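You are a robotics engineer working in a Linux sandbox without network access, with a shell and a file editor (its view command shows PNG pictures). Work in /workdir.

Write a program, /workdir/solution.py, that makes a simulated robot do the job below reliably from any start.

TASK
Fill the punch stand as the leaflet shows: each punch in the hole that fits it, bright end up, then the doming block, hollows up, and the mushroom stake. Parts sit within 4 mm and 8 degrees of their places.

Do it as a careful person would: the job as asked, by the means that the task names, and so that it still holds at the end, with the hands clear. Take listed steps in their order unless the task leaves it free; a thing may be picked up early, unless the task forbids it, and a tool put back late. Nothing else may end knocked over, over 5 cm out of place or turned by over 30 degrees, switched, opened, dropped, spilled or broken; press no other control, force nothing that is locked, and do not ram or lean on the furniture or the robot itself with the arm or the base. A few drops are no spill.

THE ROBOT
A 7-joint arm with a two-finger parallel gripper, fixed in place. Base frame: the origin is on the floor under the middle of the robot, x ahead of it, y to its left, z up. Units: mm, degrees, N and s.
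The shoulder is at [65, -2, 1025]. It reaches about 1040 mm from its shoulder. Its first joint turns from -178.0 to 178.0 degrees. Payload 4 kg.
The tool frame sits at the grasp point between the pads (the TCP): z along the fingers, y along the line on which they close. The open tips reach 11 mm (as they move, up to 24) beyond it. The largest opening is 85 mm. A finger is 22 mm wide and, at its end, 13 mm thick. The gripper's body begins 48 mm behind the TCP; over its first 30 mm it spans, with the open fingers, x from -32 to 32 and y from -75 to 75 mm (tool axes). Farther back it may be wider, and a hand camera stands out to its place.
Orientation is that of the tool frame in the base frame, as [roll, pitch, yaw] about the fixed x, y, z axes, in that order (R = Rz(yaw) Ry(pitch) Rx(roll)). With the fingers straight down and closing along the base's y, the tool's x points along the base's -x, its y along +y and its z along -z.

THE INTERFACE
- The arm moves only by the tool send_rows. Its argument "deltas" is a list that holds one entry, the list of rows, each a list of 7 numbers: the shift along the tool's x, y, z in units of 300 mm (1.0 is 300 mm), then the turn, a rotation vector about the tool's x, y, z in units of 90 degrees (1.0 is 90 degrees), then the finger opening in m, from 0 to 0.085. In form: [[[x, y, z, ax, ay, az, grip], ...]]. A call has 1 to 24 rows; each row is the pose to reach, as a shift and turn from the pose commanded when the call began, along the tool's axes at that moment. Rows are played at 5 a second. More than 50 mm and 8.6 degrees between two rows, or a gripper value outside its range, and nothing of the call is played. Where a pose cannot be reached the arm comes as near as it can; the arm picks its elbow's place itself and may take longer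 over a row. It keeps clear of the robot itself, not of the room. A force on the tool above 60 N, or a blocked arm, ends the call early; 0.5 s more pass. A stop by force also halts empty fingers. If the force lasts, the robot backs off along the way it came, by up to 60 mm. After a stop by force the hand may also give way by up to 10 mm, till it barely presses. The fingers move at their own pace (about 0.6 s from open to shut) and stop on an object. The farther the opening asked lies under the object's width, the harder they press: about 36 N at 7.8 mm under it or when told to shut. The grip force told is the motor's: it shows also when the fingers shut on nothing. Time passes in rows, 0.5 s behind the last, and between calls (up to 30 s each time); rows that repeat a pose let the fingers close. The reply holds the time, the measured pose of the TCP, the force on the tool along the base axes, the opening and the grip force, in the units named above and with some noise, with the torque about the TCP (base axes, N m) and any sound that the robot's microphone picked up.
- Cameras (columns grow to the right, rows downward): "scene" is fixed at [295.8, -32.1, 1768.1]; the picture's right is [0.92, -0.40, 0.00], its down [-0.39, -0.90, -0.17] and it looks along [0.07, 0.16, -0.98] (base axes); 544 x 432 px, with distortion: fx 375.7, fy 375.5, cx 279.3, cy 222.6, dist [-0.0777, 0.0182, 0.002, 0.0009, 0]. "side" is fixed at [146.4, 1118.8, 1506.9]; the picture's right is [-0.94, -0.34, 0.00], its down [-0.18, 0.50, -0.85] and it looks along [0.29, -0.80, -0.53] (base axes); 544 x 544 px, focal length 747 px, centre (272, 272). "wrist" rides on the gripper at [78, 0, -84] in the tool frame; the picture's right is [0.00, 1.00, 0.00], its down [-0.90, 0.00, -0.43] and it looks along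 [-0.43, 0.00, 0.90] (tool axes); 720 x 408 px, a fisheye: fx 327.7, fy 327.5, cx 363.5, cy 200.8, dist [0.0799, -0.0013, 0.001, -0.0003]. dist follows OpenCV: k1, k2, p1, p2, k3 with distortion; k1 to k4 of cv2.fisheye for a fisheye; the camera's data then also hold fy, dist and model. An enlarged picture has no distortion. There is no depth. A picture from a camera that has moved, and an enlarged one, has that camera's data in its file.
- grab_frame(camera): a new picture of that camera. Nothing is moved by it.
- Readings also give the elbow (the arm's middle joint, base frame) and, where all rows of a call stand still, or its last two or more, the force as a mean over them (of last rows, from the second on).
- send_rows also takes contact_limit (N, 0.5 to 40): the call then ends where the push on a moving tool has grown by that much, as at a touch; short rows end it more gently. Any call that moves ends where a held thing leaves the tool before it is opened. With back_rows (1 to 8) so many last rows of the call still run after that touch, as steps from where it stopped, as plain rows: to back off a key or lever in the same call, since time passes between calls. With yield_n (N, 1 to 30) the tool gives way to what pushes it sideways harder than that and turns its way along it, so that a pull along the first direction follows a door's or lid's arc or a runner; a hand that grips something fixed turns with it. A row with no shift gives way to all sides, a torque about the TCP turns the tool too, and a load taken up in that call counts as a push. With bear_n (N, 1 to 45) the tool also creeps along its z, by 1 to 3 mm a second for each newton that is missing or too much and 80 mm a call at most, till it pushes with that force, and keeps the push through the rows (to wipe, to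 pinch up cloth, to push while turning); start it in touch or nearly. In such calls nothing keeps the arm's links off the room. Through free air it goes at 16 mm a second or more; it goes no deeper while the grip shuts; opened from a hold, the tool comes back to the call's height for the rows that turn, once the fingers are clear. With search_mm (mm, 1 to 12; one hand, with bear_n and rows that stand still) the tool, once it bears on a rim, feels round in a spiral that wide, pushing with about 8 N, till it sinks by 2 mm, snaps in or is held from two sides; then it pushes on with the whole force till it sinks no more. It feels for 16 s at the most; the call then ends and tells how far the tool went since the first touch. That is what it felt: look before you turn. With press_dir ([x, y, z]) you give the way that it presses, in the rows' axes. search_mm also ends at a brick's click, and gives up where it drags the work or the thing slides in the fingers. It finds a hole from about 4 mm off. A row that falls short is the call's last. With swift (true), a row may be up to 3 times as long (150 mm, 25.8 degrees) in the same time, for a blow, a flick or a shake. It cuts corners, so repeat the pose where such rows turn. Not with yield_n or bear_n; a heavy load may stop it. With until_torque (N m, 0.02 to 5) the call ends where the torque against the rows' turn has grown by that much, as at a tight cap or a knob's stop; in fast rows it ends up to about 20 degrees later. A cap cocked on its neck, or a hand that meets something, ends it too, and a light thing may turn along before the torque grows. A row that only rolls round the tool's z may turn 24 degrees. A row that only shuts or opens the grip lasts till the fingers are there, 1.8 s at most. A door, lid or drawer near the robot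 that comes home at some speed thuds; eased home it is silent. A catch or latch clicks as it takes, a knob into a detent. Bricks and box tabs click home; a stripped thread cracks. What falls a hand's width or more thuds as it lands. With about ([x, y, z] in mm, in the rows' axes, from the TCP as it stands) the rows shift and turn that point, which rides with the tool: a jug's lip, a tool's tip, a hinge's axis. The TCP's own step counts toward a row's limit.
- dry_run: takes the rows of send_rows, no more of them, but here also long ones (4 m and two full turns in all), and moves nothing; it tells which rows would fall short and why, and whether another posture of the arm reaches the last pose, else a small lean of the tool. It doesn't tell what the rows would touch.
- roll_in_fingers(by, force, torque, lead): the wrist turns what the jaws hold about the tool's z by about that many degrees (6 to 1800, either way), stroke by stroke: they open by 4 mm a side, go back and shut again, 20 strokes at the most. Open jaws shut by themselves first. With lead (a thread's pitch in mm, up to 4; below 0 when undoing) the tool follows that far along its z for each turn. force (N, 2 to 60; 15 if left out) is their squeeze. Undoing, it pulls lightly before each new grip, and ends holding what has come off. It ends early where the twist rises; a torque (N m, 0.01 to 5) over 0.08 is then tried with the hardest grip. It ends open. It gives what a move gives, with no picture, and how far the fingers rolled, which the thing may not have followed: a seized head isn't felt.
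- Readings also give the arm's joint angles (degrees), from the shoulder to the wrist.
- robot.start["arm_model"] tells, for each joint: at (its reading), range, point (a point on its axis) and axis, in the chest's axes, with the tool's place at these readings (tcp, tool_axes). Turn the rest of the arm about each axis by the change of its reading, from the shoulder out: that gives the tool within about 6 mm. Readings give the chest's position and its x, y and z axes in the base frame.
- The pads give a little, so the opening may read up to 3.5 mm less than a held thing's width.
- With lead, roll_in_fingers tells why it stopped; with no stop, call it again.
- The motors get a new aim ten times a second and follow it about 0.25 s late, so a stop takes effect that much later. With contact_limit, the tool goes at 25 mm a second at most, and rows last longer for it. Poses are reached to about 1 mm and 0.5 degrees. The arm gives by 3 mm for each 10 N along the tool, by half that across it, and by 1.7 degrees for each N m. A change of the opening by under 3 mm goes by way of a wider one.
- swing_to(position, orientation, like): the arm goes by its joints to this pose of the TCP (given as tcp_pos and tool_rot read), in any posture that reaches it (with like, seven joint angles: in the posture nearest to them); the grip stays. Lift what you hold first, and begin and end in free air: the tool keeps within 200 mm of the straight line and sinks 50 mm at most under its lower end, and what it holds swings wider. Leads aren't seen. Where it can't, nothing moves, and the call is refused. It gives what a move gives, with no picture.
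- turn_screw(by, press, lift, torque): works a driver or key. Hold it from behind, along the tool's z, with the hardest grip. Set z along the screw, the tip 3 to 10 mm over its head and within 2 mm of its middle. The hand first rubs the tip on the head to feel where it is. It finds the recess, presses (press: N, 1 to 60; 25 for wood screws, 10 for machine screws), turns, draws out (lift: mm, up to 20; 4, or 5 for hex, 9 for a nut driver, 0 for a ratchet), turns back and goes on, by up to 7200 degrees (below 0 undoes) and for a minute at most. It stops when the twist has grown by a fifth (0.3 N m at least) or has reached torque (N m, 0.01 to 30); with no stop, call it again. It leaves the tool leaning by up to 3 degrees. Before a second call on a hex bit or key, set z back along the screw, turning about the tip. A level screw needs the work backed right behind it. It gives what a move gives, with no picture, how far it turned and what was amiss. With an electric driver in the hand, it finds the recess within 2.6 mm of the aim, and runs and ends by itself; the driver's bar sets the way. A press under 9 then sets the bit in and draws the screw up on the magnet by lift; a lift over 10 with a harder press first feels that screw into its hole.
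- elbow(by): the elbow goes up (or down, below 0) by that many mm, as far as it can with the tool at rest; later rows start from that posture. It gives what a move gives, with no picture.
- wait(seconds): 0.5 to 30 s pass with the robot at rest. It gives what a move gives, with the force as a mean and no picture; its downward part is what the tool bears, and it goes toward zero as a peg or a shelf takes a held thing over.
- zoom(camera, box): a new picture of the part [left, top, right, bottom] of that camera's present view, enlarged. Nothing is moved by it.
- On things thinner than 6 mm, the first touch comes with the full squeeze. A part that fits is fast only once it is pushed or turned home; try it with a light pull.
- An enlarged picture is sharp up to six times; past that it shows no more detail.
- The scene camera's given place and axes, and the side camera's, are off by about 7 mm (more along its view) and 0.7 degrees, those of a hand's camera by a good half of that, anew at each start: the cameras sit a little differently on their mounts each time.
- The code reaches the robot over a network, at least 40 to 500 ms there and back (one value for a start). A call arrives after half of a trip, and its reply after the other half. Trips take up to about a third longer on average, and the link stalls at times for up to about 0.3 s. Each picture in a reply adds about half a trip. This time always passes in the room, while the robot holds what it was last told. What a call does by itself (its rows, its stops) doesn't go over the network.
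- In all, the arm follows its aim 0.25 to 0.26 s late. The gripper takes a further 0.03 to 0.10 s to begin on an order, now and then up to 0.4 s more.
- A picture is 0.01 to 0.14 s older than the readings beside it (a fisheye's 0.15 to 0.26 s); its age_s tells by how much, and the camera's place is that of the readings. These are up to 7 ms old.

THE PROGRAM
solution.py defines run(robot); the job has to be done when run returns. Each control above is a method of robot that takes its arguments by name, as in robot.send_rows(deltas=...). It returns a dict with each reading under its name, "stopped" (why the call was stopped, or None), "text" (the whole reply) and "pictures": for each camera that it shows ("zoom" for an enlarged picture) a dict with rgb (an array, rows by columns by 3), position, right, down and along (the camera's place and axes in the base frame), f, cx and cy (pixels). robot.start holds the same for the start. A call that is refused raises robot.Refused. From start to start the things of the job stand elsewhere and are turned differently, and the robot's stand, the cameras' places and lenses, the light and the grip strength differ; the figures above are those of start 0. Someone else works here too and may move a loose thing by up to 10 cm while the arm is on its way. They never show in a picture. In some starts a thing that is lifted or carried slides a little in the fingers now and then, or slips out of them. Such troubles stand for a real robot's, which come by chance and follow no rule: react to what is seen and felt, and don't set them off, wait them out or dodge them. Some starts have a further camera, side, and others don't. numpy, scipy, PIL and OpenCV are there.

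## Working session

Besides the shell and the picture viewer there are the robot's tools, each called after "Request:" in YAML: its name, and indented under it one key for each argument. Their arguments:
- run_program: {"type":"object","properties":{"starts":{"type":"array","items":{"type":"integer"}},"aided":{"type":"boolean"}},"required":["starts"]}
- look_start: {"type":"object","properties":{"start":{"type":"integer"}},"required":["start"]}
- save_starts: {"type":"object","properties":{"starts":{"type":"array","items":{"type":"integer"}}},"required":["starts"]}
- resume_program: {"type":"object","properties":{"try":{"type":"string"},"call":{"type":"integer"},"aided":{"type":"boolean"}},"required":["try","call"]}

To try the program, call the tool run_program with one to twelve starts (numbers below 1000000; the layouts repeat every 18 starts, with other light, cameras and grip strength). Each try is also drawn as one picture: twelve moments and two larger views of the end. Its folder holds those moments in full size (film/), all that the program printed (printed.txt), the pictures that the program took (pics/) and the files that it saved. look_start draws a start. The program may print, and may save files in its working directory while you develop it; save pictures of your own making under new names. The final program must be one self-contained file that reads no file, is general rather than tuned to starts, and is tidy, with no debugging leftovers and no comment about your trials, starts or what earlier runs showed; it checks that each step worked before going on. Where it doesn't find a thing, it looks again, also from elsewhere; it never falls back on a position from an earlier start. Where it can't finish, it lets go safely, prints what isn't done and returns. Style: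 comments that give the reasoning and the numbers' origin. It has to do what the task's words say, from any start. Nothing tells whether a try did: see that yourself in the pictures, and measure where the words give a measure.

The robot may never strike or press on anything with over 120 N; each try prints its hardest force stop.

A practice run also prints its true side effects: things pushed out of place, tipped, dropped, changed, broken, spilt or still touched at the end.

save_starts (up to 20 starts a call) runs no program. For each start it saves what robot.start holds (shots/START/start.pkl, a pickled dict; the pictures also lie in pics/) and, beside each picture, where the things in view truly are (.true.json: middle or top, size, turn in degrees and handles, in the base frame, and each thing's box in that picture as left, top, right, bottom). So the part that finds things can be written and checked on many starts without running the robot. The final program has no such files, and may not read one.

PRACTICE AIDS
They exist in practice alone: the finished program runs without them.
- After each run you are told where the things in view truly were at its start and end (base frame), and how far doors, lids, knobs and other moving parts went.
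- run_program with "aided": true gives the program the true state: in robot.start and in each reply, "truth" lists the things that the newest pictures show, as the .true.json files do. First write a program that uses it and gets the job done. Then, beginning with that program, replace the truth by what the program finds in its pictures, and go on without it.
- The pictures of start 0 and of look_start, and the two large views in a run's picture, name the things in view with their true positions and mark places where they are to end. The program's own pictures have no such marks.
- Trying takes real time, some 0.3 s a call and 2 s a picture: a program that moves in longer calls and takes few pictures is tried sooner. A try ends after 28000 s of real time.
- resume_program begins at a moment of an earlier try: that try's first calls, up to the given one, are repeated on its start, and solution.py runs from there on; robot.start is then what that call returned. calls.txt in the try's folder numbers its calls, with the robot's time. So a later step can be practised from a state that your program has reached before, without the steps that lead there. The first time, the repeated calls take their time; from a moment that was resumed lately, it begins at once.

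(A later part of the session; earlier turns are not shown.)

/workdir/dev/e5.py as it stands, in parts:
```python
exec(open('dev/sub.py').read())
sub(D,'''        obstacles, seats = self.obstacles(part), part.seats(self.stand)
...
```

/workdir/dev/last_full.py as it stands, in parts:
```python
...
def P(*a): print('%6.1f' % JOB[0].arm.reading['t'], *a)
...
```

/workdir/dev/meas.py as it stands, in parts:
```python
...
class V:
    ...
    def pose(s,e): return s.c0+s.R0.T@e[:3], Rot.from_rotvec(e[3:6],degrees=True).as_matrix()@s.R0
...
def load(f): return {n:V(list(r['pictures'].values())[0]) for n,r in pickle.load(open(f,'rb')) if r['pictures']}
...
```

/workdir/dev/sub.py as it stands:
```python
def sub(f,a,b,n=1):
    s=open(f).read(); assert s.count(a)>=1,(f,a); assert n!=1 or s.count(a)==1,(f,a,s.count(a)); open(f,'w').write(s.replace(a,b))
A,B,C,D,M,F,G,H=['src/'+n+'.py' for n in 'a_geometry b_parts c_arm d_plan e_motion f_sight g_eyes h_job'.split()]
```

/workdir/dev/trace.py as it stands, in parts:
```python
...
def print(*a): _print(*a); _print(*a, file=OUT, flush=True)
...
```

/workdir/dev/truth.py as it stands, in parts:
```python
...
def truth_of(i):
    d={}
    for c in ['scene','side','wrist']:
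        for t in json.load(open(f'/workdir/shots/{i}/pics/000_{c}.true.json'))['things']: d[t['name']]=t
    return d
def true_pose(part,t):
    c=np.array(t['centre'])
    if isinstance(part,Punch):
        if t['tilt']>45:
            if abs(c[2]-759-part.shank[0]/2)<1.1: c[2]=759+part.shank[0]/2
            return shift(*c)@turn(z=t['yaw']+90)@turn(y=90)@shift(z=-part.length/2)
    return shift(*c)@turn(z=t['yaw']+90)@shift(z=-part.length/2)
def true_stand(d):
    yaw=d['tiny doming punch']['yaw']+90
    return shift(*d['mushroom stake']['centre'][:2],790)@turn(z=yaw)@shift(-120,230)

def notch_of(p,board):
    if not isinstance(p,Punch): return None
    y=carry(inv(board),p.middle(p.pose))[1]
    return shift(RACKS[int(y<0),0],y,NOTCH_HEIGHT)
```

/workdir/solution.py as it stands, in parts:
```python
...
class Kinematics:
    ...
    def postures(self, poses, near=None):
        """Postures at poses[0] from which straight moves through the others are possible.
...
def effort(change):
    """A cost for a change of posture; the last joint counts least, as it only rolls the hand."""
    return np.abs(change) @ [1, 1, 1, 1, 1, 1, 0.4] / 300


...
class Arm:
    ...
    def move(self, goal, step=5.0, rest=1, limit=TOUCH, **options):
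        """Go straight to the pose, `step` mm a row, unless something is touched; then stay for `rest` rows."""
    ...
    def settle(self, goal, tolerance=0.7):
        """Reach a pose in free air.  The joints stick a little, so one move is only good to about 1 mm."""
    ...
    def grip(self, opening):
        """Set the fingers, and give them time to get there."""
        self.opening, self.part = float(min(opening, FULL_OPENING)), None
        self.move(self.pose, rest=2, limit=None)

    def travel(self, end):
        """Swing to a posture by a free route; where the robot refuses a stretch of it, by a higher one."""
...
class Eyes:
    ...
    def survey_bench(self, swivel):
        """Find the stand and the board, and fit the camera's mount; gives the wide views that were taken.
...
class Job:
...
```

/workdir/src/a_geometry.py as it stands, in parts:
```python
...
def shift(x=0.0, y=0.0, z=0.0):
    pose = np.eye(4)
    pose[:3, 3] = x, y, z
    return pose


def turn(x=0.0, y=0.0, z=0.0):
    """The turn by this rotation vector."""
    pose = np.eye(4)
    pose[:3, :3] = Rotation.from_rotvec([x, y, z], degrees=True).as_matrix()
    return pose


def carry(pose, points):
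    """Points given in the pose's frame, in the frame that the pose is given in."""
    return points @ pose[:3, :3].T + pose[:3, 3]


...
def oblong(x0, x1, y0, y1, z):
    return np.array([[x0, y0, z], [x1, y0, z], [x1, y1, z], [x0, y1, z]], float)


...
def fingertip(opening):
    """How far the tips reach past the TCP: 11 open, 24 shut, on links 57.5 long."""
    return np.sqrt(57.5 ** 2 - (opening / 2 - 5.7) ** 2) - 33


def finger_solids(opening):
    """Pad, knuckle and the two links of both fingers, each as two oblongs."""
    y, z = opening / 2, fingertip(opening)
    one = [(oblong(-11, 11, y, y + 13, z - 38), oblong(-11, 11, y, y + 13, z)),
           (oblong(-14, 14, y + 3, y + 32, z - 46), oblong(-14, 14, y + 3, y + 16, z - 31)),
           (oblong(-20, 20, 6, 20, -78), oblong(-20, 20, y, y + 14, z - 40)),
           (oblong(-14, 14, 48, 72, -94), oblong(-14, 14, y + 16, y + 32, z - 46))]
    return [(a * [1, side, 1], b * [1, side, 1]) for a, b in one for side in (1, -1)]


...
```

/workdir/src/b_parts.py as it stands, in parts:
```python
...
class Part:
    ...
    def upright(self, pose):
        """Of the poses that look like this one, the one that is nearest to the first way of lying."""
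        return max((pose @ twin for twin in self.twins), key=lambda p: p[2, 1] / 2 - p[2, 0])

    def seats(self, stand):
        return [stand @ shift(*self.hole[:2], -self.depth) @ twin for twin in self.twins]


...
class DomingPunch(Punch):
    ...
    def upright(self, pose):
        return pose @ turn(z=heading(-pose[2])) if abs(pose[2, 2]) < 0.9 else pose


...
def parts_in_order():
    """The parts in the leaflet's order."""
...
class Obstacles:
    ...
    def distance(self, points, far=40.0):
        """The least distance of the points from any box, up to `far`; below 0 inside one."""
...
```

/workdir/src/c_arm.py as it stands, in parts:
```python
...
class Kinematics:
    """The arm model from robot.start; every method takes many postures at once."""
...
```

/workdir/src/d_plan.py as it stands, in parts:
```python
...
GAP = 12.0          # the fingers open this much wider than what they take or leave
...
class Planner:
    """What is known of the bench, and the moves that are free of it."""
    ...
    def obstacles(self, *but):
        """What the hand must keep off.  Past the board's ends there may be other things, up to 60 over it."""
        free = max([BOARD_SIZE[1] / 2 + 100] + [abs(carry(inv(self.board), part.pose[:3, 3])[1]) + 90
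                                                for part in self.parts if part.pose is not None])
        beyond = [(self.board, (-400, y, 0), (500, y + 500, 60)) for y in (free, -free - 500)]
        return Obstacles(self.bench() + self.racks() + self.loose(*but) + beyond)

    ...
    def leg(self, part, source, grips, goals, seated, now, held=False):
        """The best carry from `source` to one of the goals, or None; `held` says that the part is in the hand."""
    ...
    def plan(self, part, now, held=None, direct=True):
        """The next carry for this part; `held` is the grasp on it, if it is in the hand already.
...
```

```bash
cd /workdir && head -30 dev/k5.py dev/k6.py | cut -c1-220; cat dev/truth.py; cat dev/trace.py dev/drops.py dev/brief.sh
```

```text
==> dev/k5.py <==
# Monte Carlo: a part dropped somewhere; can the planner get it seated?
import pickle,time,sys
for f in 'a_geometry b_parts c_arm d_plan'.split(): exec(open(f'src/{f}.py').read())
exec(open('dev/truth.py').read())
np.set_printoptions(precision=0,suppress=True,linewidth=170)
parts=parts_in_order()
for seed in range(int(sys.argv[1]),int(sys.argv[2])):
    rng=np.random.default_rng(seed); i=rng.integers(18); k=rng.integers(10)
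    st=pickle.load(open(f'shots/{i}/start.pkl','rb')); K=Kinematics(st); d=truth_of(i)
    P=Planner(K,parts); P.stand=true_stand(d); P.board=P.stand@shift(25,0,-45)
    for p in parts:
        p.pose=true_pose(p,d[p.name]); p.notch=notch_of(p,P.board)
    for p in parts[:k]: p.pose=p.seats(P.stand)[0]
    p=parts[k]; ob=P.obstacles(but=p); home=p.middle(p.pose); seat=p.middle(p.seats(P.stand)[0])
    while True:
        c=home+(seat-home)*rng.uniform(0,1)**2+rng.normal(0,35,3)
        ly=p.lying[0] if k<8 and rng.uniform()<0.8 else p.lying[rng.integers(len(p.lying))]
        T=shift(*c)@turn(z=rng.uniform(0,360))@ly@shift(z=-p.length/2)
        if p.is_round: T=T@turn(y=-2)
        low=carry(T,np.vstack(p.solids))[:,2].min(); b=carry(inv(P.stand),c)
        z=790 if abs(b[0])<85 and abs(b[1])<115 else 762.6 if abs(b[0]+30)<12 and 165<abs(b[1])<345 else 745 if abs(b[0]-25)<185 and abs(b[1])<370 else 730
        T=shift(z=z-low)@T
        if ob.distance(carry(shift(z=3)@T,p.points))>0 and b[0]>-160: break
    p.pose=T; now=np.array(st['joint angles']); out=[]; t=time.time()
    for n in range(4):
        try: leg=P.plan(p,now); seated=leg.seated
        except Setback as e: out.append('FAIL'); break
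        out.append((leg.grasp.family[:3],round(float(leg.grasp.cost),1),'seat' if seated else 'rest')); p.pose=leg.goal; now=leg.over
        if seated: break
    print(seed,i,p.name[:12],b[:2],z,'yaw',round(heading(P.stand[:3,:3].T@T[:3,2])),out,round(time.time()-t),flush=True)

==> dev/k6.py <==
# Monte Carlo: a part dropped on the stand
import pickle,time,sys
for f in 'a_geometry b_parts c_arm d_plan'.split(): exec(open(f'src/{f}.py').read())
exec(open('dev/truth.py').read())
np.set_printoptions(precision=0,suppress=True,linewidth=170)
parts=parts_in_order()
for seed in range(int(sys.argv[1]),int(sys.argv[2])):
    rng=np.random.default_rng(seed); i=rng.integers(18); k=rng.integers(2,10)
    st=pickle.load(open(f'shots/{i}/start.pkl','rb')); K=Kinematics(st); d=truth_of(i)
    P=Planner(K,parts); P.stand=true_stand(d); P.board=P.stand@shift(25,0,-45)
    for p in parts:
        p.pose=true_pose(p,d[p.name]); p.notch=notch_of(p,P.board); p.sure=True
    for p in parts[:k]: p.pose=p.seats(P.stand)[0]
    p=parts[k]; ob=P.obstacles(p); seat=p.middle(p.seats(P.stand)[0])
    while True:
        c=seat+rng.normal(0,35,3)
        ly=p.lying[0] if k<8 and rng.uniform()<0.8 else p.lying[rng.integers(len(p.lying))]
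        T=shift(*c)@turn(z=rng.uniform(0,360))@ly@shift(z=-p.length/2)
        if p.is_round: T=T@turn(y=-2)
        low=carry(T,np.vstack(p.solids))[:,2].min(); b=carry(inv(P.stand),c)
        T=shift(z=790-low)@T
        if ob.distance(carry(shift(z=3)@T,p.points))>0 and abs(b[0])<85 and abs(b[1])<115: break
    p.pose=T; now=np.array(st['joint angles']); out=[]; t=time.time()
    for n in range(7):
        try: leg=P.plan(p,now); seated=leg.seated
        except Setback as e:
            for o in P.blockers(p):
                try: leg=P.plan(o,now,direct=False)
                except Setback: out.append('no '+o.name[:5]); continue
                o.pose=leg.goal; out.append('pull '+o.name[:5]); break
import json
def truth_of(i):
    d={}
    for c in ['scene','side','wrist']:
        for t in json.load(open(f'/workdir/shots/{i}/pics/000_{c}.true.json'))['things']: d[t['name']]=t
    return d
def true_pose(part,t):
    c=np.array(t['centre'])
    if isinstance(part,Punch):
        if t['tilt']>45:
            if abs(c[2]-759-part.shank[0]/2)<1.1: c[2]=759+part.shank[0]/2
            return shift(*c)@turn(z=t['yaw']+90)@turn(y=90)@shift(z=-part.length/2)
    return shift(*c)@turn(z=t['yaw']+90)@shift(z=-part.length/2)
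def true_stand(d):
    yaw=d['tiny doming punch']['yaw']+90
    return shift(*d['mushroom stake']['centre'][:2],790)@turn(z=yaw)@shift(-120,230)

def notch_of(p,board):
    if not isinstance(p,Punch): return None
    y=carry(inv(board),p.middle(p.pose))[1]
    return shift(RACKS[int(y<0),0],y,NOTCH_HEIGHT)


# ---- development only: tracing
import pickle, time, traceback, functools
np.set_printoptions(precision=1, suppress=True, linewidth=200)
LOG = []; TRUTH = {}; JOB = []
OUT = open('trace.txt', 'w'); _print = print
def print(*a): _print(*a); _print(*a, file=OUT, flush=True)
def P(*a): _print('%6.1f' % JOB[0].arm.reading['t'], *a, file=OUT, flush=True)
def Q(*a): _print(*a, file=OUT, flush=True)
def wrap(cls, name):
    def deco(f):
        old = getattr(cls, name)
        setattr(cls, name, lambda self, *a, **k: f(old, self, *a, **k))
    return deco
def terr(p):
    t = TRUTH.get(p.name)
    return '' if t is None or p.pose is None else f"err {p.middle(p.pose) - t['centre']} tilt {t['tilt']} yaw {t['yaw']}"
def desc(p):
    B = JOB[0].planner.board
    if p.pose is None: return 'nowhere'
    return f"at {p.middle(p.pose)} board {carry(inv(B), p.middle(p.pose))} axis {B[:3,:3].T @ p.pose[:3,2]} sure {p.sure} {terr(p)}"
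@wrap(Job, '__init__')
def _(old, self, robot): old(self, robot); JOB.append(self)
@wrap(Eyes, 'picture')
def _(old, self, camera, box):
    r = self.arm.robot.zoom(camera=camera, box=[int(e) for e in box]); p = r['pictures']['zoom']
    for t in r.get('truth') or []: TRUTH[t['name']] = t
    q = dict(p); q['png'] = cv2.imencode('.jpg', q.pop('rgb'), [cv2.IMWRITE_JPEG_QUALITY, 97, cv2.IMWRITE_JPEG_SAMPLING_FACTOR, cv2.IMWRITE_JPEG_SAMPLING_FACTOR_444])[1]
    pl = self.planner; stack = [f.name for f in traceback.extract_stack() if f.name not in ('_', '<lambda>')]
    LOG.append(dict(tag=[n for n in stack if n not in ('snap', 'look', 'picture', 'pair')][-1], t=self.arm.reading['t'], pic=q, tool=self.arm.pose, width=self.arm.width, truth=r.get('truth'), poses=[x.pose for x in pl.parts],
        sure=[x.sure for x in pl.parts], notches=[x.notch for x in pl.parts], stand=pl.stand, board=pl.board, mount=self.mount, plain=self.plain, posture=self.arm.posture,
        k=pl.parts.index(self.arm.part) if self.arm.part else '', grasp=tuple(self.arm.grasp) if self.arm.part else None))
    return p
@wrap(Eyes, 'snap')
def _(old, self, target, radius):
    v = old(self, target, radius); LOG[-1].update(target=target, radius=radius); return v
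LAST = []
_fit = fit
def fit(shape, *a, **k):
    m = _fit(shape, *a, **k); LAST.append((shape, m)); return m
@wrap(Eyes, 'survey_bench')
def _(old, self, sw):
    LAST.clear()
    try: return old(self, sw)
    finally: P('bench', self.planner.stand[:3, 3] if self.planner.stand is not None else None, 'mount', *difference(np.eye(4), self.mount), 'q', [round(float(m.quality), 2) for s, m in LAST], 'board', *(difference(self.planner.stand, self.planner.board) if self.planner.stand is not None else ()))
@wrap(Eyes, 'recognise')
def _(old, self, views, wanted):
    LAST.clear(); t = time.process_time(); found = old(self, views, wanted)
    P('recognise #%d' % (len(LOG) - 2), views[-1][0].target, len(LAST), 'fits', round(time.process_time() - t), 's')
    for p in wanted:
        ms = sorted([m for s, m in LAST if s is p], key=lambda m: -m.score)
        if p in found or p.pose is not None: Q('         ', p.name[:12], [(round(m.score), round(float(m.quality), 2), round(m.support)) for m in ms[:2]], desc(p) if p in found else 'NOT FOUND')
    return found
@wrap(Eyes, 'confirm')
def _(old, self, part, *a):
    LAST.clear(); r = old(self, part, *a); m = LAST[-1][1]; h = shift(z=part.length / 2)
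    P('  confirm #%d' % (len(LOG) - 1), 'ok' if r else 'NO', round(float(m.quality), 2), round(m.score), *difference(part.pose @ h, m.pose @ h), terr(part)); return r
@wrap(Eyes, 'stand_has_moved')
def _(old, self, view):
    r = old(self, view); m = LAST[-1][1]; P('  stand', 'NO' if r else 'ok', round(float(m.quality), 2), m.count, difference(self.planner.stand, m.pose)[0]); return r
@wrap(Eyes, 'measure_grasp')
def _(old, self, view):
    LAST.clear(); n = len(LOG) - 1; g = old(self, view); part = self.arm.part; before = terr(part); keep = part.pose; part.pose = self.arm.pose @ inv(g.pose)
    P('  grasp #%d' % n, len(LAST), 'q0 %.2f q1 %.2f best %.2f' % (LAST[0][1].quality, LAST[:2][-1][1].quality, max(m.quality for s, m in LAST)), *difference(self.arm.grasp.pose, g.pose), 'w', self.arm.width, before[:22], '->', terr(part)); part.pose = keep
    return g
@wrap(Planner, 'plan')
def _(old, self, part, now, held=None, direct=True):
    t = time.process_time(); leg = old(self, part, now, held, direct); g = leg.grasp
    P('PLAN' if not held else 'REPLAN', part.name, 'seat' if leg.seated else 'REST', g.family, 'tip', (inv(turn(z=g.family[0])) @ g.pose @ shift(z=fingertip(g.width)))[[0, 2], 3], 'cost %.1f' % g.cost, 'short', leg.short, leg.before.round(), leg.over.round(), round(time.process_time() - t), 's')
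    return leg
@wrap(Arm, 'call')
def _(old, self, control, **k):
    t0 = self.reading['t']
    try: r = old(self, control, **k)
    except Setback as e:
        P('  !', type(e).__name__, control, e, 'since', t0, self.reading['tcp_pos'], self.posture.round(), np.round(k.get('like', [])), k.get('position', '')); raise
    if r or 'search_mm' in k: P('  stop', control, str(r)[:110], self.reading['tcp_pos'], 'F', self.reading['force'], self.reading['text'][-250:].replace('\n', ' | ') if 'search_mm' in k else '')
    if 'like' in k and np.abs(self.posture - k['like']).max() > 12: P('  posture off', self.posture.round(), np.round(k['like']))
    if 'sound' in self.reading['text']: P('  sound', [l for l in self.reading['text'].split('\n') if 'sound' in l])
    return r
@wrap(Job, 'pick')
def _(old, self, part, leg):
    old(self, part, leg); P('  lifted w', self.arm.width, 'of', leg.grasp.width, *difference(leg.grasp.pose, self.arm.grasp.pose))
@wrap(Job, 'lower')
def _(old, self, part, leg):
    r = old(self, part, leg); P('  lowered', r, 'short', leg.short, 'left', (part.pose - leg.goal)[:3, 3], 'F', self.arm.reading['force']); return r
@wrap(Job,'drag')
def _(old,self,part,step,pose,before):
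    P('DRAG',desc(part),'by',self.planner.board[:3,:3].T@step); old(self,part,step,pose,before); P(' dragged',np.array(self.arm.reading['tcp_pos'])-pose[:3,3],'F',self.arm.reading['force'])
_run = run
def run(robot):
    try: _run(robot)
    except BaseException: print(traceback.format_exc())
    finally:
        job = JOB[0]
        try:
            job.eyes.picture('scene', (0, 0, 544, 432))
            for p in job.parts:
                t = TRUTH.get(p.name)
                if t: Q('FINAL', p.name, (np.array(t['centre']) - p.middle(p.seats(job.planner.stand)[0])), 'tilt', t['tilt'], 'yaw', round((t['yaw'] + 90 - heading(job.planner.stand[:3, 0]) + 180) % 360 - 180))
        except Exception as e: print(e)
        P('end, cpu', round(time.process_time())); pickle.dump(LOG, open('log.pkl', 'wb'))

# practice only: let parts fall at random moments of a carry, to exercise the recovery
DROPS={}; RG=[]
@wrap(Job,'__init__')
def _(old,self,robot):
    old(self,robot); R=np.random.default_rng(int(robot.start['pictures']['scene']['rgb'].sum())); RG.append(R)
    for k in [*R.choice(8,5,replace=False),8,9]: DROPS[self.parts[k].name]=DROPS.get(self.parts[k].name,0)+1
@wrap(Arm,'swing')
def _(old,self,posture,halvings=3):
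    p=self.part
    if p is not None and DROPS.get(p.name,0)>0 and RG[0].random()<0.4:
        DROPS[p.name]-=1
        old(self,self.posture+(posture-self.posture)*RG[0].uniform(.1,1),halvings)
        P('INJECT',p.name,desc(p)[:90])
        self.robot.send_rows(deltas=[[[0]*6+[min(self.width+7,85)/1000]]*3])
        self.call('send_rows',deltas=[[[0]*6+[0]]*4])
    return old(self,posture,halvings)
for d in runs/$1*; do echo $d; cut -c1-${2:-170} $d/trace.txt | grep -v "^          \(tiny\|small\|medium\|big\|narrow\|wide\|slim\|broad\|doming\)\|FINAL\|stop send\|confirm.* ok\|lifted\|lowered True\|stand ok\|bench\|recognise\|grasp #"; done
```

```bash
cd /workdir && cat > dev/k9.py <<'EOF'
# normal layouts with noise: which legs does planning choose?  usage: k9.py SRC from to
import pickle,time,sys
for f in 'a_geometry b_parts c_arm d_plan'.split(): exec(open(f'{sys.argv[1]}/{f}.py').read())
exec(open('dev/truth.py').read())
np.set_printoptions(precision=0,suppress=True,linewidth=170)
for seed in range(int(sys.argv[2]),int(sys.argv[3])):
    R=np.random.default_rng(seed); i=seed%18
    st=pickle.load(open(f'shots/{i}/start.pkl','rb')); K=Kinematics(st); d=truth_of(i)
    parts=parts_in_order(); P=Planner(K,parts); P.stand=true_stand(d); P.board=P.stand@shift(25,0,-45)
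    def noisy(p,pose): return p.upright(pose@shift(z=p.length/2)@shift(*R.normal(0,.4,3))@turn(*R.normal(0,.4,3))@shift(z=-p.length/2))
    for p in parts: p.pose=true_pose(p,d[p.name]); p.notch=notch_of(p,P.board); p.sure=True; p.pose=noisy(p,p.pose)
    now=np.array(st['joint angles']); line=[]; t=time.time()
    for p in parts:
        out=[]
        for n in range(6):
            try: leg=P.plan(p,now)
            except Setback as e: out.append('FAIL'); break
            out.append('%.1f'%leg.grasp.cost+('s%d'%leg.short if leg.short else '')); now=leg.over
            if leg.seated: break
            p.pose=noisy(p,leg.goal)
        p.pose=p.seats(P.stand)[0]; line.append('>'.join(out))
    print('%2d'%i,*['%-10s'%x for x in line],'%.0fs'%(time.time()-t),flush=True)
EOF
python3 - <<'EOF'
exec(open('dev/sub.py').read())
sub(A,'''    y, z = opening / 2, fingertip(opening)
    one = [(oblong(-11, 11, y, y + 13, z - 38), oblong(-11, 11, y, y + 13, z)),
           (oblong(-14, 14, y + 3, y + 32, z - 46), oblong(-14, 14, y + 3, y + 16, z - 31)),
           (oblong(-20, 20, 6, 20, -78), oblong(-20, 20, y, y + 14, z - 40)),
           (oblong(-14, 14, 48, 72, -94), oblong(-14, 14, y + 16, y + 32, z - 46))]
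''','''    y, z = opening / 2, fingertip(opening)
    knuckle = z - 26 - 0.22 * opening       # it swings down toward the tips as the fingers shut
    one = [(oblong(-11, 11, y, y + 13, z - 38), oblong(-11, 11, y, y + 13, z)),
           (oblong(-14, 14, y + 3, y + 37, z - 48), oblong(-11, 11, y + 3, y + 36, knuckle)),
           (oblong(-20, 20, 6, 20, -78), oblong(-20, 20, y, y + 14, z - 39)),
           (oblong(-14, 14, 48, 72, -94), oblong(-14, 14, y + 16, y + 37, z - 48))]
''')
EOF
export OMP_NUM_THREADS=1 OPENBLAS_NUM_THREADS=1
(python3 dev/k9.py bak/src_e 0 18 > /tmp/k9_old.txt &) ; timeout 570 python3 dev/k9.py src 0 18 > /tmp/k9_new.txt; cat /tmp/k9_old.txt; echo; cat /tmp/k9_new.txt
```

```text
 0 0.4s6      0.4s10     0.5s4      0.0        0.8s6      0.1>0.8s6  0.6>1.6    0.2>1.3    0.0s4      0.0        38s
 1 0.4s6      0.4s10     0.3>0.5s2  0.0        0.3s2      0.1s2      0.6>0.1    0.0>1.2    0.0s4      0.0        14s
 2 1.2s4      0.8s6      0.3>0.3s2  0.0        0.8s6      0.3s4      0.6>0.1    0.0>0.0    0.3>0.0s4  0.0        12s
 3 0.4s6      0.8s6      0.5s4      0.0        3.0        0.1>0.9    0.1>2.9    0.0>2.4    0.0s4      0.0        69s
 4 0.6s6      0.6>0.6s4  0.3>0.5s2  0.0>0.1s2  0.4s4      0.1s2      0.3s2      0.0>0.9    0.3>0.0s4  0.0        11s
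 5 0.5s4      0.7s6      0.4s6      0.0        0.8s6      0.1>0.0    0.6>0.1    0.0>1.4    0.0s4      0.0        23s
 6 0.5s4      0.7s10     0.3>0.3s4  0.0        0.6s4      0.1s2      0.6>0.1    0.0>0.3s2  0.7>0.0s4  0.0        13s
 7 0.5s4      0.8s6      0.3>0.3s4  0.0        0.6s4      0.1>0.0    0.5s2>0.1  0.2s2>0.0  0.3>0.0s4  0.0        24s
 8 0.5s4      0.7s6      0.3>0.3s4  0.0        0.4s2      0.1s2      0.0>0.5s6  2.8>0.0    0.3>0.0s4  0.0        12s
 9 0.5s4      0.8s6      0.4s6      0.0        2.4s6      0.1>0.8s6  0.1>2.9    0.0>0.9    0.0s4      0.0        44s
10 0.5s4      0.7s6      0.3>0.3s4  0.0        0.6s4      1.7>0.0    2.7>0.1    0.3        0.3>0.0s4  1.0        8s
11 0.4s6      1.2s6      0.3>0.5s2  0.0        0.2s2      0.1s2      0.3s4      0.0>1.0    0.0s4      0.0        6s
12 0.4s6      0.8s6      0.3>0.3s4  0.0        0.6s4      0.1>0.0    0.4s2>0.1  0.2>0.0    0.0s4      0.0        23s
13 0.4s6      1.2s6      0.4s8      0.0>0.1s2  0.2s2      1.0s2      0.6>1.6    0.2>1.4    0.0s4      0.0        24s
14 1.2s4      0.7s10     0.3>0.3s4  0.1s2      0.5s4      0.1s2      0.8>0.1    0.0>0.3s2  0.0s4      0.0        17s
15 0.4s6      0.5s8      0.4s6      0.0        1.0s8      0.1>0.8s6  0.6>1.6    0.3>1.0    0.0s4      0.0        38s
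16 0.4s6      0.9s6      0.4s6      0.0        0.8s6      0.1>0.5    0.1>0.5s6  0.2>1.4    0.3>0.0s4  0.0        24s
17 0.5s4      0.8s6      0.4s6      0.0        2.2s4      0.1>0.8s6  0.1>2.9    0.2>0.9    0.0s4      0.0        43s

 0 0.4s6      0.4s10     0.5s4      0.0        1.1s2      0.1>0.5    0.1>4.0    0.0>2.2    0.0s4      0.0        53s
 1 0.4s6      0.4s10     0.3>0.5s2  0.0        0.3s2      0.1s2      0.6>0.1    0.0>1.2    0.0s4      0.0        15s
 2 1.2s4      0.8s6      0.3>0.3s2  0.0        0.8s6      0.3s4      0.6>2.4    0.0>0.0    0.3>0.0s4  0.0        12s
 3 0.4s6      0.8s6      0.5s4      0.0        3.0        0.1>0.5s12 0.1>2.8    0.0>2.4    0.0s4      0.0        73s
 4 0.6s6      0.6>0.6s4  0.3>0.5s2  0.0>0.1s2  0.4s4      0.1s2      0.3s2      0.0>0.0    0.3>0.0s4  0.0        11s
 5 0.5s4      0.7s6      0.4s6      0.0        1.3s4      0.1>0.5    0.6>2.4    0.0>0.0    0.0s4      0.0        28s
 6 0.5s4      0.7s10     0.3>0.3s4  0.0        0.6s4      0.1s2      0.6>0.1    0.0>0.3s2  0.7>0.0s4  0.0        18s
 7 0.5s4      0.8s6      0.3>0.3s4  0.0        0.6s4      0.1>0.5    0.5s2>0.1  0.2s2>0.0  0.3>0.0s4  0.0        25s
 8 0.5s4      0.7s6      0.3>0.3s4  0.0        0.4s2      0.1s2      0.0>0.5s6  2.8>0.0    0.3>0.0s4  0.0        8s
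 9 0.5s4      0.8s6      0.4s6      0.0        2.9s2      0.1>0.5    0.1>2.7    0.0>2.4    0.0s4      0.0        61s
10 0.5s4      0.7s6      0.3>0.3s4  0.0        0.6s4      1.7>0.5    0.1>0.3s4  0.3        0.3>0.0s4  1.0        8s
11 0.4s6      1.2s6      0.3>0.5s2  0.0        0.2s2      0.1s2      0.3s4      0.0>0.0    0.0s4      0.0        6s
12 0.4s6      0.8s6      0.3>0.3s4  0.0        0.6s4      0.1>0.0    0.4s2>0.1  0.2>0.0    0.0s4      0.0        22s
13 0.4s6      1.2s6      0.4s8      0.0>0.1s2  0.2s2      1.0s2      0.1>2.4    0.0>2.4    0.0s4      0.0        40s
14 1.2s4      0.7s10     0.3>0.3s4  0.1s2      0.5s4      0.1s2      0.8>0.1    0.0>0.3s2  0.0s4      0.0        17s
15 0.4s6      0.5s8      0.4s6      0.0        1.3s4      0.1>0.5    0.1>4.0    0.0>2.4    0.0s4      0.0        54s
16 0.4s6      0.9s6      0.4s6      0.0        1.3s4      0.1>0.5    0.1>2.7    0.2>0.0    0.3>0.0s4  0.0        34s
17 0.5s4      0.8s6      0.4s6      0.0        2.7        0.1>0.5    0.1>2.8    0.0>2.3    0.0s4      0.0        71s
```

```bash
cd /workdir && cat > dev/k10.py <<'EOF'
# where do the plans of the old hand model conflict with the new one?
import pickle,time,sys
new={}; exec(open('src/a_geometry.py').read(),new)
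for f in 'a_geometry b_parts c_arm d_plan'.split(): exec(open(f'bak/src_e/{f}.py').read())
exec(open('dev/truth.py').read())
np.set_printoptions(precision=0,suppress=True,linewidth=170)
def worst(P,p,op,pose):
    H=new['hand_points'](op); ob=P.obstacles(p); W=carry(pose,H)
    d=ob.distance(W,4)
    if d>1: return ''
    best=(9,)
    for k,(fr,h) in enumerate(zip(ob.frames,ob.halves)):
        o=np.abs(carry(fr,W))-h; dd=norm(np.maximum(o,0),axis=1)+np.minimum(o.max(1),0); j=dd.argmin()
        if dd[j]<best[0]: best=(dd[j],k,H[j]-[0,np.sign(H[j,1])*op/2,fingertip(op)],h*2)
    return '%.1f box%d %s size %s op %d'%(*best,op)
for seed in map(int,sys.argv[1:]):
    R=np.random.default_rng(seed); i=seed%18
    st=pickle.load(open(f'shots/{i}/start.pkl','rb')); K=Kinematics(st); d=truth_of(i)
    parts=parts_in_order(); P=Planner(K,parts); P.stand=true_stand(d); P.board=P.stand@shift(25,0,-45)
    def noisy(p,pose): return p.upright(pose@shift(z=p.length/2)@shift(*R.normal(0,.4,3))@turn(*R.normal(0,.4,3))@shift(z=-p.length/2))
    for p in parts: p.pose=true_pose(p,d[p.name]); p.notch=notch_of(p,P.board); p.sure=True; p.pose=noisy(p,p.pose)
    now=np.array(st['joint angles'])
    for p in parts:
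        for n in range(6):
            leg=P.plan(p,now); now=leg.over; g=leg.grasp
            for tag,pose in (('pick',p.pose@g.pose),('place',shift(z=leg.short)@leg.goal@g.pose)):
                for op in (g.width,g.width+GAP):
                    w=worst(P,p,op,pose)
                    if w: print(i,p.name[:6],n,tag,g.family,w,flush=True)
            if leg.seated: break
            p.pose=noisy(p,leg.goal)
        p.pose=p.seats(P.stand)[0]
EOF
export OMP_NUM_THREADS=1 OPENBLAS_NUM_THREADS=1
(python3 dev/k10.py 0 2 5 7 10 11 > /tmp/a.txt &) ; python3 dev/k10.py 4 13 15 16 17 > /tmp/b.txt; sleep 5; cat /tmp/a.txt /tmp/b.txt; cat dev/hard3.py; cat runs/029*/printed.txt runs/030*/printed.txt | head -70
```

```text
0 wide l 1 place (0, 24, True, False) -2.8 box22 [-12.  36. -37.] size [ 9.  9. 85.] op 25
0 slim p 1 place (0, 28, True, False) -1.1 box23 [-11.  36. -32.] size [13. 13. 90.] op 28
0 doming 0 place (0, 0, False) 1.0 box9 [-11.   0.   0.] size [180. 240.  45.] op 50
2 slim p 1 place (0, 35, False, False) -0.7 box23 [ 11. -36. -32.] size [13. 13. 90.] op 28
2 doming 1 place (0, 0, False) 1.0 box9 [-11.   0.   0.] size [180. 240.  45.] op 50
5 narrow 0 pick (0, 35, False, False) 0.6 box24 [ 11. -36. -28.] size [ 9. 22. 90.] op 9
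5 wide l 1 place (0, 35, False, False) -2.2 box22 [ 11. -36. -32.] size [ 9.  9. 85.] op 25
5 slim p 1 place (0, 35, False, False) -0.7 box23 [ 11. -36. -32.] size [13. 13. 90.] op 28
5 broad  1 place (0, 24, True, False) 0.5 box24 [-11.  36. -33.] size [ 7. 16. 85.] op 34
5 doming 0 place (180, 0, False) 1.0 box9 [-11.   0.   0.] size [180. 240.  45.] op 50
7 wide l 1 place (0, 35, False, False) -2.2 box22 [ 11. -36. -32.] size [ 9.  9. 85.] op 25
7 slim p 1 place (0, 35, False, False) -0.7 box23 [ 11. -36. -32.] size [13. 13. 90.] op 28
7 doming 1 place (180, 0, True) 1.0 box9 [-11.   0.   0.] size [180. 240.  45.] op 50
10 wide l 1 place (0, 40, False, False) 0.0 box22 [ 11. -36. -32.] size [ 9.  9. 85.] op 25
10 doming 1 place (0, 0, False) 1.0 box9 [-11.   0.   0.] size [180. 240.  45.] op 50
11 broad  1 place (0, 26, True, False) -0.3 box24 [-11.  36. -33.] size [ 7. 16. 85.] op 34
11 doming 0 place (0, 0, True) 1.0 box9 [-11.   0.   0.] size [180. 240.  45.] op 50
4 small  1 place (0, 64, False, False) 0.9 box10 [  6. -36. -35.] size [10. 10. 66.] op 13
4 small  1 place (0, 64, False, False) -3.5 box10 [  6. -36. -32.] size [10. 10. 66.] op 25
4 broad  1 place (0, 26, True, False) -0.3 box24 [-11.  36. -33.] size [ 7. 16. 85.] op 34
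4 doming 1 place (0, 0, False) 1.0 box9 [-11.   0.   0.] size [180. 240.  45.] op 50
13 slim p 1 place (0, 28, True, False) -1.1 box23 [-11.  36. -32.] size [13. 13. 90.] op 28
13 broad  1 place (0, 24, True, False) 0.5 box24 [-11.  36. -33.] size [ 7. 16. 85.] op 34
13 doming 0 place (180, 0, True) 1.0 box9 [-11.   0.   0.] size [180. 240.  45.] op 50
15 narrow 0 pick (0, 35, False, False) 0.9 box24 [ 11. -36. -28.] size [ 9. 22. 90.] op 9
15 wide l 1 place (0, 24, True, False) -2.8 box22 [-12.  36. -37.] size [ 9.  9. 85.] op 25
15 slim p 1 place (0, 28, True, False) -1.1 box23 [-11.  36. -32.] size [13. 13. 90.] op 28
15 broad  1 place (0, 26, True, False) -0.3 box24 [-11.  36. -33.] size [ 7. 16. 85.] op 34
15 doming 0 place (0, 0, False) 1.0 box9 [-11.   0.   0.] size [180. 240.  45.] op 50
16 slim p 1 place (0, 35, False, False) -0.7 box23 [ 11. -36. -32.] size [13. 13. 90.] op 28
16 broad  1 place (0, 24, True, False) 0.5 box24 [-11.  36. -33.] size [ 7. 16. 85.] op 34
16 doming 1 place (0, 0, False) 1.0 box9 [-11.   0.   0.] size [180. 240.  45.] op 50
17 narrow 0 pick (0, 26, True, False) -0.4 box24 [-11.  36. -28.] size [ 9. 22. 90.] op 9
17 narrow 0 pick (0, 26, True, False) 0.8 box24 [-11.  29. -31.] size [ 9. 22. 90.] op 21
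17 wide l 1 place (0, 24, True, False) -2.8 box22 [-12.  36. -37.] size [ 9.  9. 85.] op 25
17 broad  1 place (0, 24, True, False) -0.6 box24 [-12.  36. -38.] size [ 7. 16. 85.] op 34
17 doming 0 place (0, 0, False) 1.0 box9 [-11.   0.   0.] size [180. 240.  45.] op 50

def _run(robot):
    job=Job(robot); job.eyes.survey_bench(0); pl,ey,arm=job.planner,job.eyes,job.arm
    for opening,offs in ((4,(22,34,37,40)),(10,(22,)),(21,(22,35,38,41)),(32,(39,42)),(45,(22,35,38,41)),(62,(15,22,35,38,41)),(0,(22,))):
        way=90
        def at(off,h): return pl.stand@shift(-90-off-opening/2,0,h+fingertip(opening))@turn(z=way)@turn(y=180)
        ps,_,s=pl.arm.postures([at(20,60),at(20,10),at(20,-38)],arm.posture)
        arm.travel(ps[(s+effort(ps-arm.posture)).argmin()]); arm.grip(opening)
        if opening in (4,32,0):
            arm.settle(at(20,60)); arm.call('wait',seconds=.5)
            if 'side' in robot.start['pictures']:
                c=robot.start['pictures']['side']; r=arm.pose[:3,3]+[0,0,30]-c['position']; u=np.array([r@c['right'],r@c['down']])/(r@c['along'])*c['f']+[c['cx'],c['cy']]
                cv2.imwrite('hand%d.png'%opening,ey.picture('side',(*u-50,*u+50))['rgb'][...,::-1])
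        for off in offs:
            arm.move(at(off,8),limit=None); arm.settle(at(off,8),0.4)
            r=arm.move(at(off,-43),step=2.4,limit=3)
            q=carry(inv(pl.stand),arm.pose[:3,3])
            print('open',opening,'off %.1f'%(-q[0]-90-opening/2),'tip under top %.1f'%(fingertip(opening)-q[2]),bool(r),arm.width)
            arm.move(at(off,8),limit=None)
        arm.move(at(20,70),limit=None)
open 0 way 90 off 11.2 tip under top 3.4 True 0.2
open 0 way 90 off 15.3 tip under top 25.9 True 0.2
open 0 way 90 off 18.1 tip under top 25.5 True 0.2
open 0 way 90 off 20.7 tip under top 25.4 True 0.2
open 0 way 90 off 23.1 tip under top 25.8 True 0.2
open 0 way 90 off 28.3 tip under top 25.8 True 0.2
open 0 way 90 off 30.9 tip under top 26.3 True 0.2
open 0 way 90 off 34.8 tip under top 32.8 True 0.2
open 0 way 90 off 36.1 tip under top 42.9 False 0.2
open 0 way 180 off 8.4 tip under top -0.3 True 0.2
open 0 way 180 off 11.6 tip under top 36.4 True 0.2
open 0 way 180 off 13.8 tip under top 37.7 True 0.2
open 0 way 180 off 15.5 tip under top 37.9 True 0.2
open 0 way 180 off 15.7 tip under top 37.8 True 0.2
open 0 way 180 off 18.7 tip under top 40.2 True 0.2
open 0 way 180 off 20.3 tip under top 44.0 False 0.2
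open 0 way 180 off 23.5 tip under top 43.5 False 0.2
open 32 way 90 off 12.4 tip under top 14.4 True 31.7
open 32 way 90 off 15.0 tip under top 32.7 True 31.7
open 32 way 90 off 18.8 tip under top 32.6 True 31.7
open 32 way 90 off 21.4 tip under top 32.6 True 31.7
open 32 way 90 off 24.3 tip under top 32.6 True 31.7
open 32 way 90 off 26.6 tip under top 32.5 True 31.7
open 32 way 90 off 30.8 tip under top 32.6 True 31.7
open 32 way 90 off 34.5 tip under top 33.3 True 31.7
open 32 way 90 off 36.7 tip under top 34.6 True 31.7
open 4 off 21.6 tip under top 27.5 True 5.1
open 4 off 34.5 tip under top 28.8 True 5.1
open 4 off 36.7 tip under top 32.2 True 5.1
open 4 off 41.5 tip under top 43.2 False 5.1
open 10 off 22.7 tip under top 28.6 True 9.5
open 21 off 21.4 tip under top 31.0 True 20.8
open 21 off 35.2 tip under top 32.0 True 20.8
open 21 off 38.7 tip under top 42.3 False 20.8
open 21 off 39.9 tip under top 43.5 False 20.8
open 32 off 38.9 tip under top 42.8 False 31.4
open 32 off 41.8 tip under top 43.2 False 31.4
open 45 off 21.3 tip under top 36.3 True 45.0
open 45 off 35.3 tip under top 36.8 True 45.0
open 45 off 38.4 tip under top 41.8 True 45.0
open 45 off 41.2 tip under top 43.3 False 45.0
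open 62 off 16.1 tip under top 40.2 True 61.3
open 62 off 21.3 tip under top 40.1 True 61.3
open 62 off 36.0 tip under top 41.3 True 61.3
open 62 off 38.4 tip under top 43.3 False 61.3
open 62 off 41.7 tip under top 42.8 False 61.3
open 0 off 21.7 tip under top 26.3 True 0.0
```

```bash
cd /workdir && cat > dev/hard4.py <<'EOF'

def _run(robot):
    job=Job(robot); job.eyes.survey_bench(0); pl,ey,arm=job.planner,job.eyes,job.arm
    for opening,offs in ((25,((22,2),(22,5),(22,7),(22,9),(22,11),(22,13),(32,3),(32,5),(32,7),(32,9),(32,11),(32,13))),(9,((30,5),(30,8),(30,11),(30,13)))):
        def at(off,x0,h): return pl.stand@shift(-90-off-opening/2,120+x0,h+fingertip(opening))@turn(z=90)@turn(y=180)
        ps,_,s=pl.arm.postures([at(20,0,60),at(20,0,10),at(20,0,-38)],arm.posture)
        arm.travel(ps[(s+effort(ps-arm.posture)).argmin()]); arm.grip(opening)
        for off,x0 in offs:
            arm.move(at(off,x0,-15),limit=None); arm.settle(at(off,x0,-15),0.4)
            r=arm.move(at(off,x0,-43),step=2.4,limit=3)
            q=carry(inv(pl.stand),arm.pose[:3,3])
            print('open',opening,'off %.1f'%(-q[0]-90-opening/2),'x %.1f'%(q[1]-120),'tip under top %.1f'%(fingertip(opening)-q[2]),bool(r),arm.width)
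            arm.move(at(off,x0,-15),limit=None)
        arm.move(at(20,0,70),limit=None)
EOF
cat bak/src_e/*.py dev/trace.py dev/hard4.py > solution.py
```

```text
(no output)
```

Request:
run_program:
  starts: [0]
  aided: true

```text
start 0: the program ran to its end; ended at 254 s after 135 calls; force stops 0; side effects: none; picture: runs/031_start0/film.png
truly, at the start (base frame, mm): medium doming punch middle [457.0, 427.0, 767.0], turned -90.0 degrees; narrow liner middle [445.0, 381.0, 763.0], turned 90.0 degrees; broad planisher middle [452.0, 333.0, 763.0], turned -90.0 degrees; tiny doming punch middle [453.0, 284.0, 764.0], turned -90.0 degrees; wide liner middle [452.0, -81.0, 765.0], turned -90.0 degrees; big doming punch middle [439.0, -131.0, 769.0], turned 90.0 degrees; slim planisher middle [450.0, -177.0, 762.0], turned -90.0 degrees; small doming punch middle [439.0, -226.0, 765.0], turned 90.0 degrees; doming block middle [653.0, 399.0, 758.0], turned -82.0 degrees; mushroom stake middle [597.0, -128.0, 791.0], turned -90.0 degrees
truly, at the end (base frame, mm): medium doming punch middle [457.0, 427.0, 767.0], turned -90.0 degrees; narrow liner middle [445.0, 381.0, 763.0], turned 90.0 degrees; broad planisher middle [452.0, 333.0, 763.0], turned -90.0 degrees; tiny doming punch middle [453.0, 284.0, 764.0], turned -90.0 degrees; wide liner middle [452.0, -81.0, 765.0], turned -90.0 degrees; big doming punch middle [439.0, -131.0, 769.0], turned 90.0 degrees; slim planisher middle [450.0, -177.0, 762.0], turned -90.0 degrees; small doming punch middle [439.0, -226.0, 765.0], turned 90.0 degrees; doming block middle [653.0, 399.0, 758.0], turned -82.0 degrees; mushroom stake middle [597.0, -128.0, 791.0], turned -90.0 degrees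; punch stand middle [477.0, 102.0, 767.0], turned -90.0 degrees; green work board middle [502.0, 102.0, 749.0], turned -90.0 degrees; blue name plate middle [467.0, 605.0, 766.0], turned -90.0 degrees; red name plate middle [515.0, 605.0, 766.0], turned -90.0 degrees; plate block middle [515.0, 605.0, 740.0], turned -90.0 degrees; yellow name plate middle [563.0, 605.0, 766.0], turned -90.0 degrees
open 25 off 22.1 x 2.4 tip under top 32.1 True 25.3
open 25 off 22.8 x 4.7 tip under top 34.0 True 25.3
open 25 off 21.7 x 6.5 tip under top 43.8 False 25.3
open 25 off 22.8 x 8.7 tip under top 43.9 False 25.3
open 25 off 22.2 x 11.0 tip under top 43.6 False 25.3
open 25 off 21.9 x 12.0 tip under top 42.5 False 25.3
open 25 off 31.8 x 3.2 tip under top 32.9 True 25.0
open 25 off 32.1 x 5.3 tip under top 35.4 True 25.3
open 25 off 32.0 x 7.0 tip under top 42.4 False 25.3
open 25 off 32.4 x 8.4 tip under top 43.6 False 25.3
open 25 off 31.5 x 12.2 tip under top 41.9 False 25.3
open 25 off 32.4 x 14.3 tip under top 44.1 False 25.3
open 9 off 30.2 x 5.8 tip under top 35.5 True 7.8
open 9 off 29.0 x 8.6 tip under top 43.6 False 7.8
open 9 off 29.6 x 11.5 tip under top 42.6 False 7.8
open 9 off 30.8 x 11.7 tip under top 43.5 False 7.8
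```

```bash
cd /workdir && cp bak/final_c.py solution.py; ls -d runs/* | tail -2
```

```text
runs/030_start0
runs/031_start0
```

```bash
cd /workdir && python3 - <<'EOF'
exec(open('dev/sub.py').read())
sub(A,'''           (oblong(-14, 14, y + 3, y + 37, z - 48), oblong(-11, 11, y + 3, y + 36, knuckle)),
           (oblong(-20, 20, 6, 20, -78), oblong(-20, 20, y, y + 14, z - 39)),
           (oblong(-14, 14, 48, 72, -94), oblong(-14, 14, y + 16, y + 37, z - 48))]
''','''           (oblong(-6, 6, y + 3, y + 37, z - 47), oblong(-6, 6, y + 3, y + 36, knuckle)),
           (oblong(-20, 20, 6, 20, -78), oblong(-20, 20, y, y + 14, z - 40)),
           (oblong(-14, 14, 48, 72, -94), oblong(-14, 14, y + 16, y + 37, z - 46))]
''')
EOF
export OMP_NUM_THREADS=1 OPENBLAS_NUM_THREADS=1
(python3 dev/k9.py src 0 9 > /tmp/a.txt &) ; timeout 570 python3 dev/k9.py src 9 18 > /tmp/b.txt; sleep 10; cat /tmp/a.txt /tmp/b.txt
```

```text
 0 0.4s6      0.4s10     0.5s4      0.0        0.8s6      0.1>0.5    0.1>2.0s6  0.2>1.3    0.0s4      0.0        39s
 1 0.4s6      0.4s10     0.3>0.5s2  0.0        0.3s2      0.1s2      0.6>0.1    0.0>1.2    0.0s4      0.0        15s
 2 1.2s4      0.8s6      0.3>0.3s2  0.0        0.8s6      0.3s4      0.6>0.1    0.0>0.0    0.3>0.0s4  0.0        13s
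 3 0.4s6      0.8s6      0.5s4      0.0        3.0        0.1>0.9    0.1>2.9    0.0>2.4    0.0s4      0.0        72s
 4 0.6s6      0.6>0.6s4  0.3>0.5s2  0.0>0.1s2  0.4s4      0.1s2      0.3s2      0.0>0.9    0.3>0.0s4  0.0        11s
 5 0.5s4      0.7s6      0.4s6      0.0        0.8s6      0.1>0.5    0.6>0.1    0.0>1.4    0.0s4      0.0        23s
 6 0.5s4      0.7s10     0.3>0.3s4  0.0        0.6s4      0.1s2      0.6>0.1    0.0>0.3s2  0.7>0.0s4  0.0        13s
 7 0.5s4      0.8s6      0.3>0.3s4  0.0        0.6s4      0.1>0.0    0.5s2>0.1  0.2s2>0.0  0.3>0.0s4  0.0        25s
 8 0.5s4      0.7s6      0.3>0.3s4  0.0        0.4s2      0.1s2      0.0>0.5s6  2.8>0.0    0.3>0.0s4  0.0        9s
 9 0.5s4      0.8s6      0.4s6      0.0        2.4s6      0.1>0.8    0.1>2.9    0.0>2.4    0.0s4      0.0        45s
10 0.5s4      0.7s6      0.3>0.3s4  0.0        0.6s4      1.7>0.0    2.7>0.1    0.3        0.3>0.0s4  1.0        9s
11 0.4s6      1.2s6      0.3>0.5s2  0.0        0.2s2      0.1s2      0.3s4      0.0>1.0    0.0s4      0.0        6s
12 0.4s6      0.8s6      0.3>0.3s4  0.0        0.6s4      0.1>0.0    0.4s2>0.1  0.2>0.0    0.0s4      0.0        25s
13 0.4s6      1.2s6      0.4s8      0.0>0.1s2  0.2s2      1.0s2      0.1>1.9s4  0.0>1.6s2  0.0s4      0.0        27s
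14 1.2s4      0.7s10     0.3>0.3s4  0.1s2      0.5s4      0.1s2      0.8>0.1    0.0>0.3s2  0.0s4      0.0        18s
15 0.4s6      0.5s8      0.4s6      0.0        1.0s8      0.1>0.5    0.1>1.9s4  0.3>1.0    0.0s4      0.0        40s
16 0.4s6      0.9s6      0.4s6      0.0        0.8s6      0.1>0.5    0.1>0.5s6  0.2>1.4    0.3>0.0s4  0.0        27s
17 0.5s4      0.8s6      0.4s6      0.0        2.2s4      0.1>0.8    0.1>2.9    0.0>1.3s4  0.0s4      0.0        42s
```

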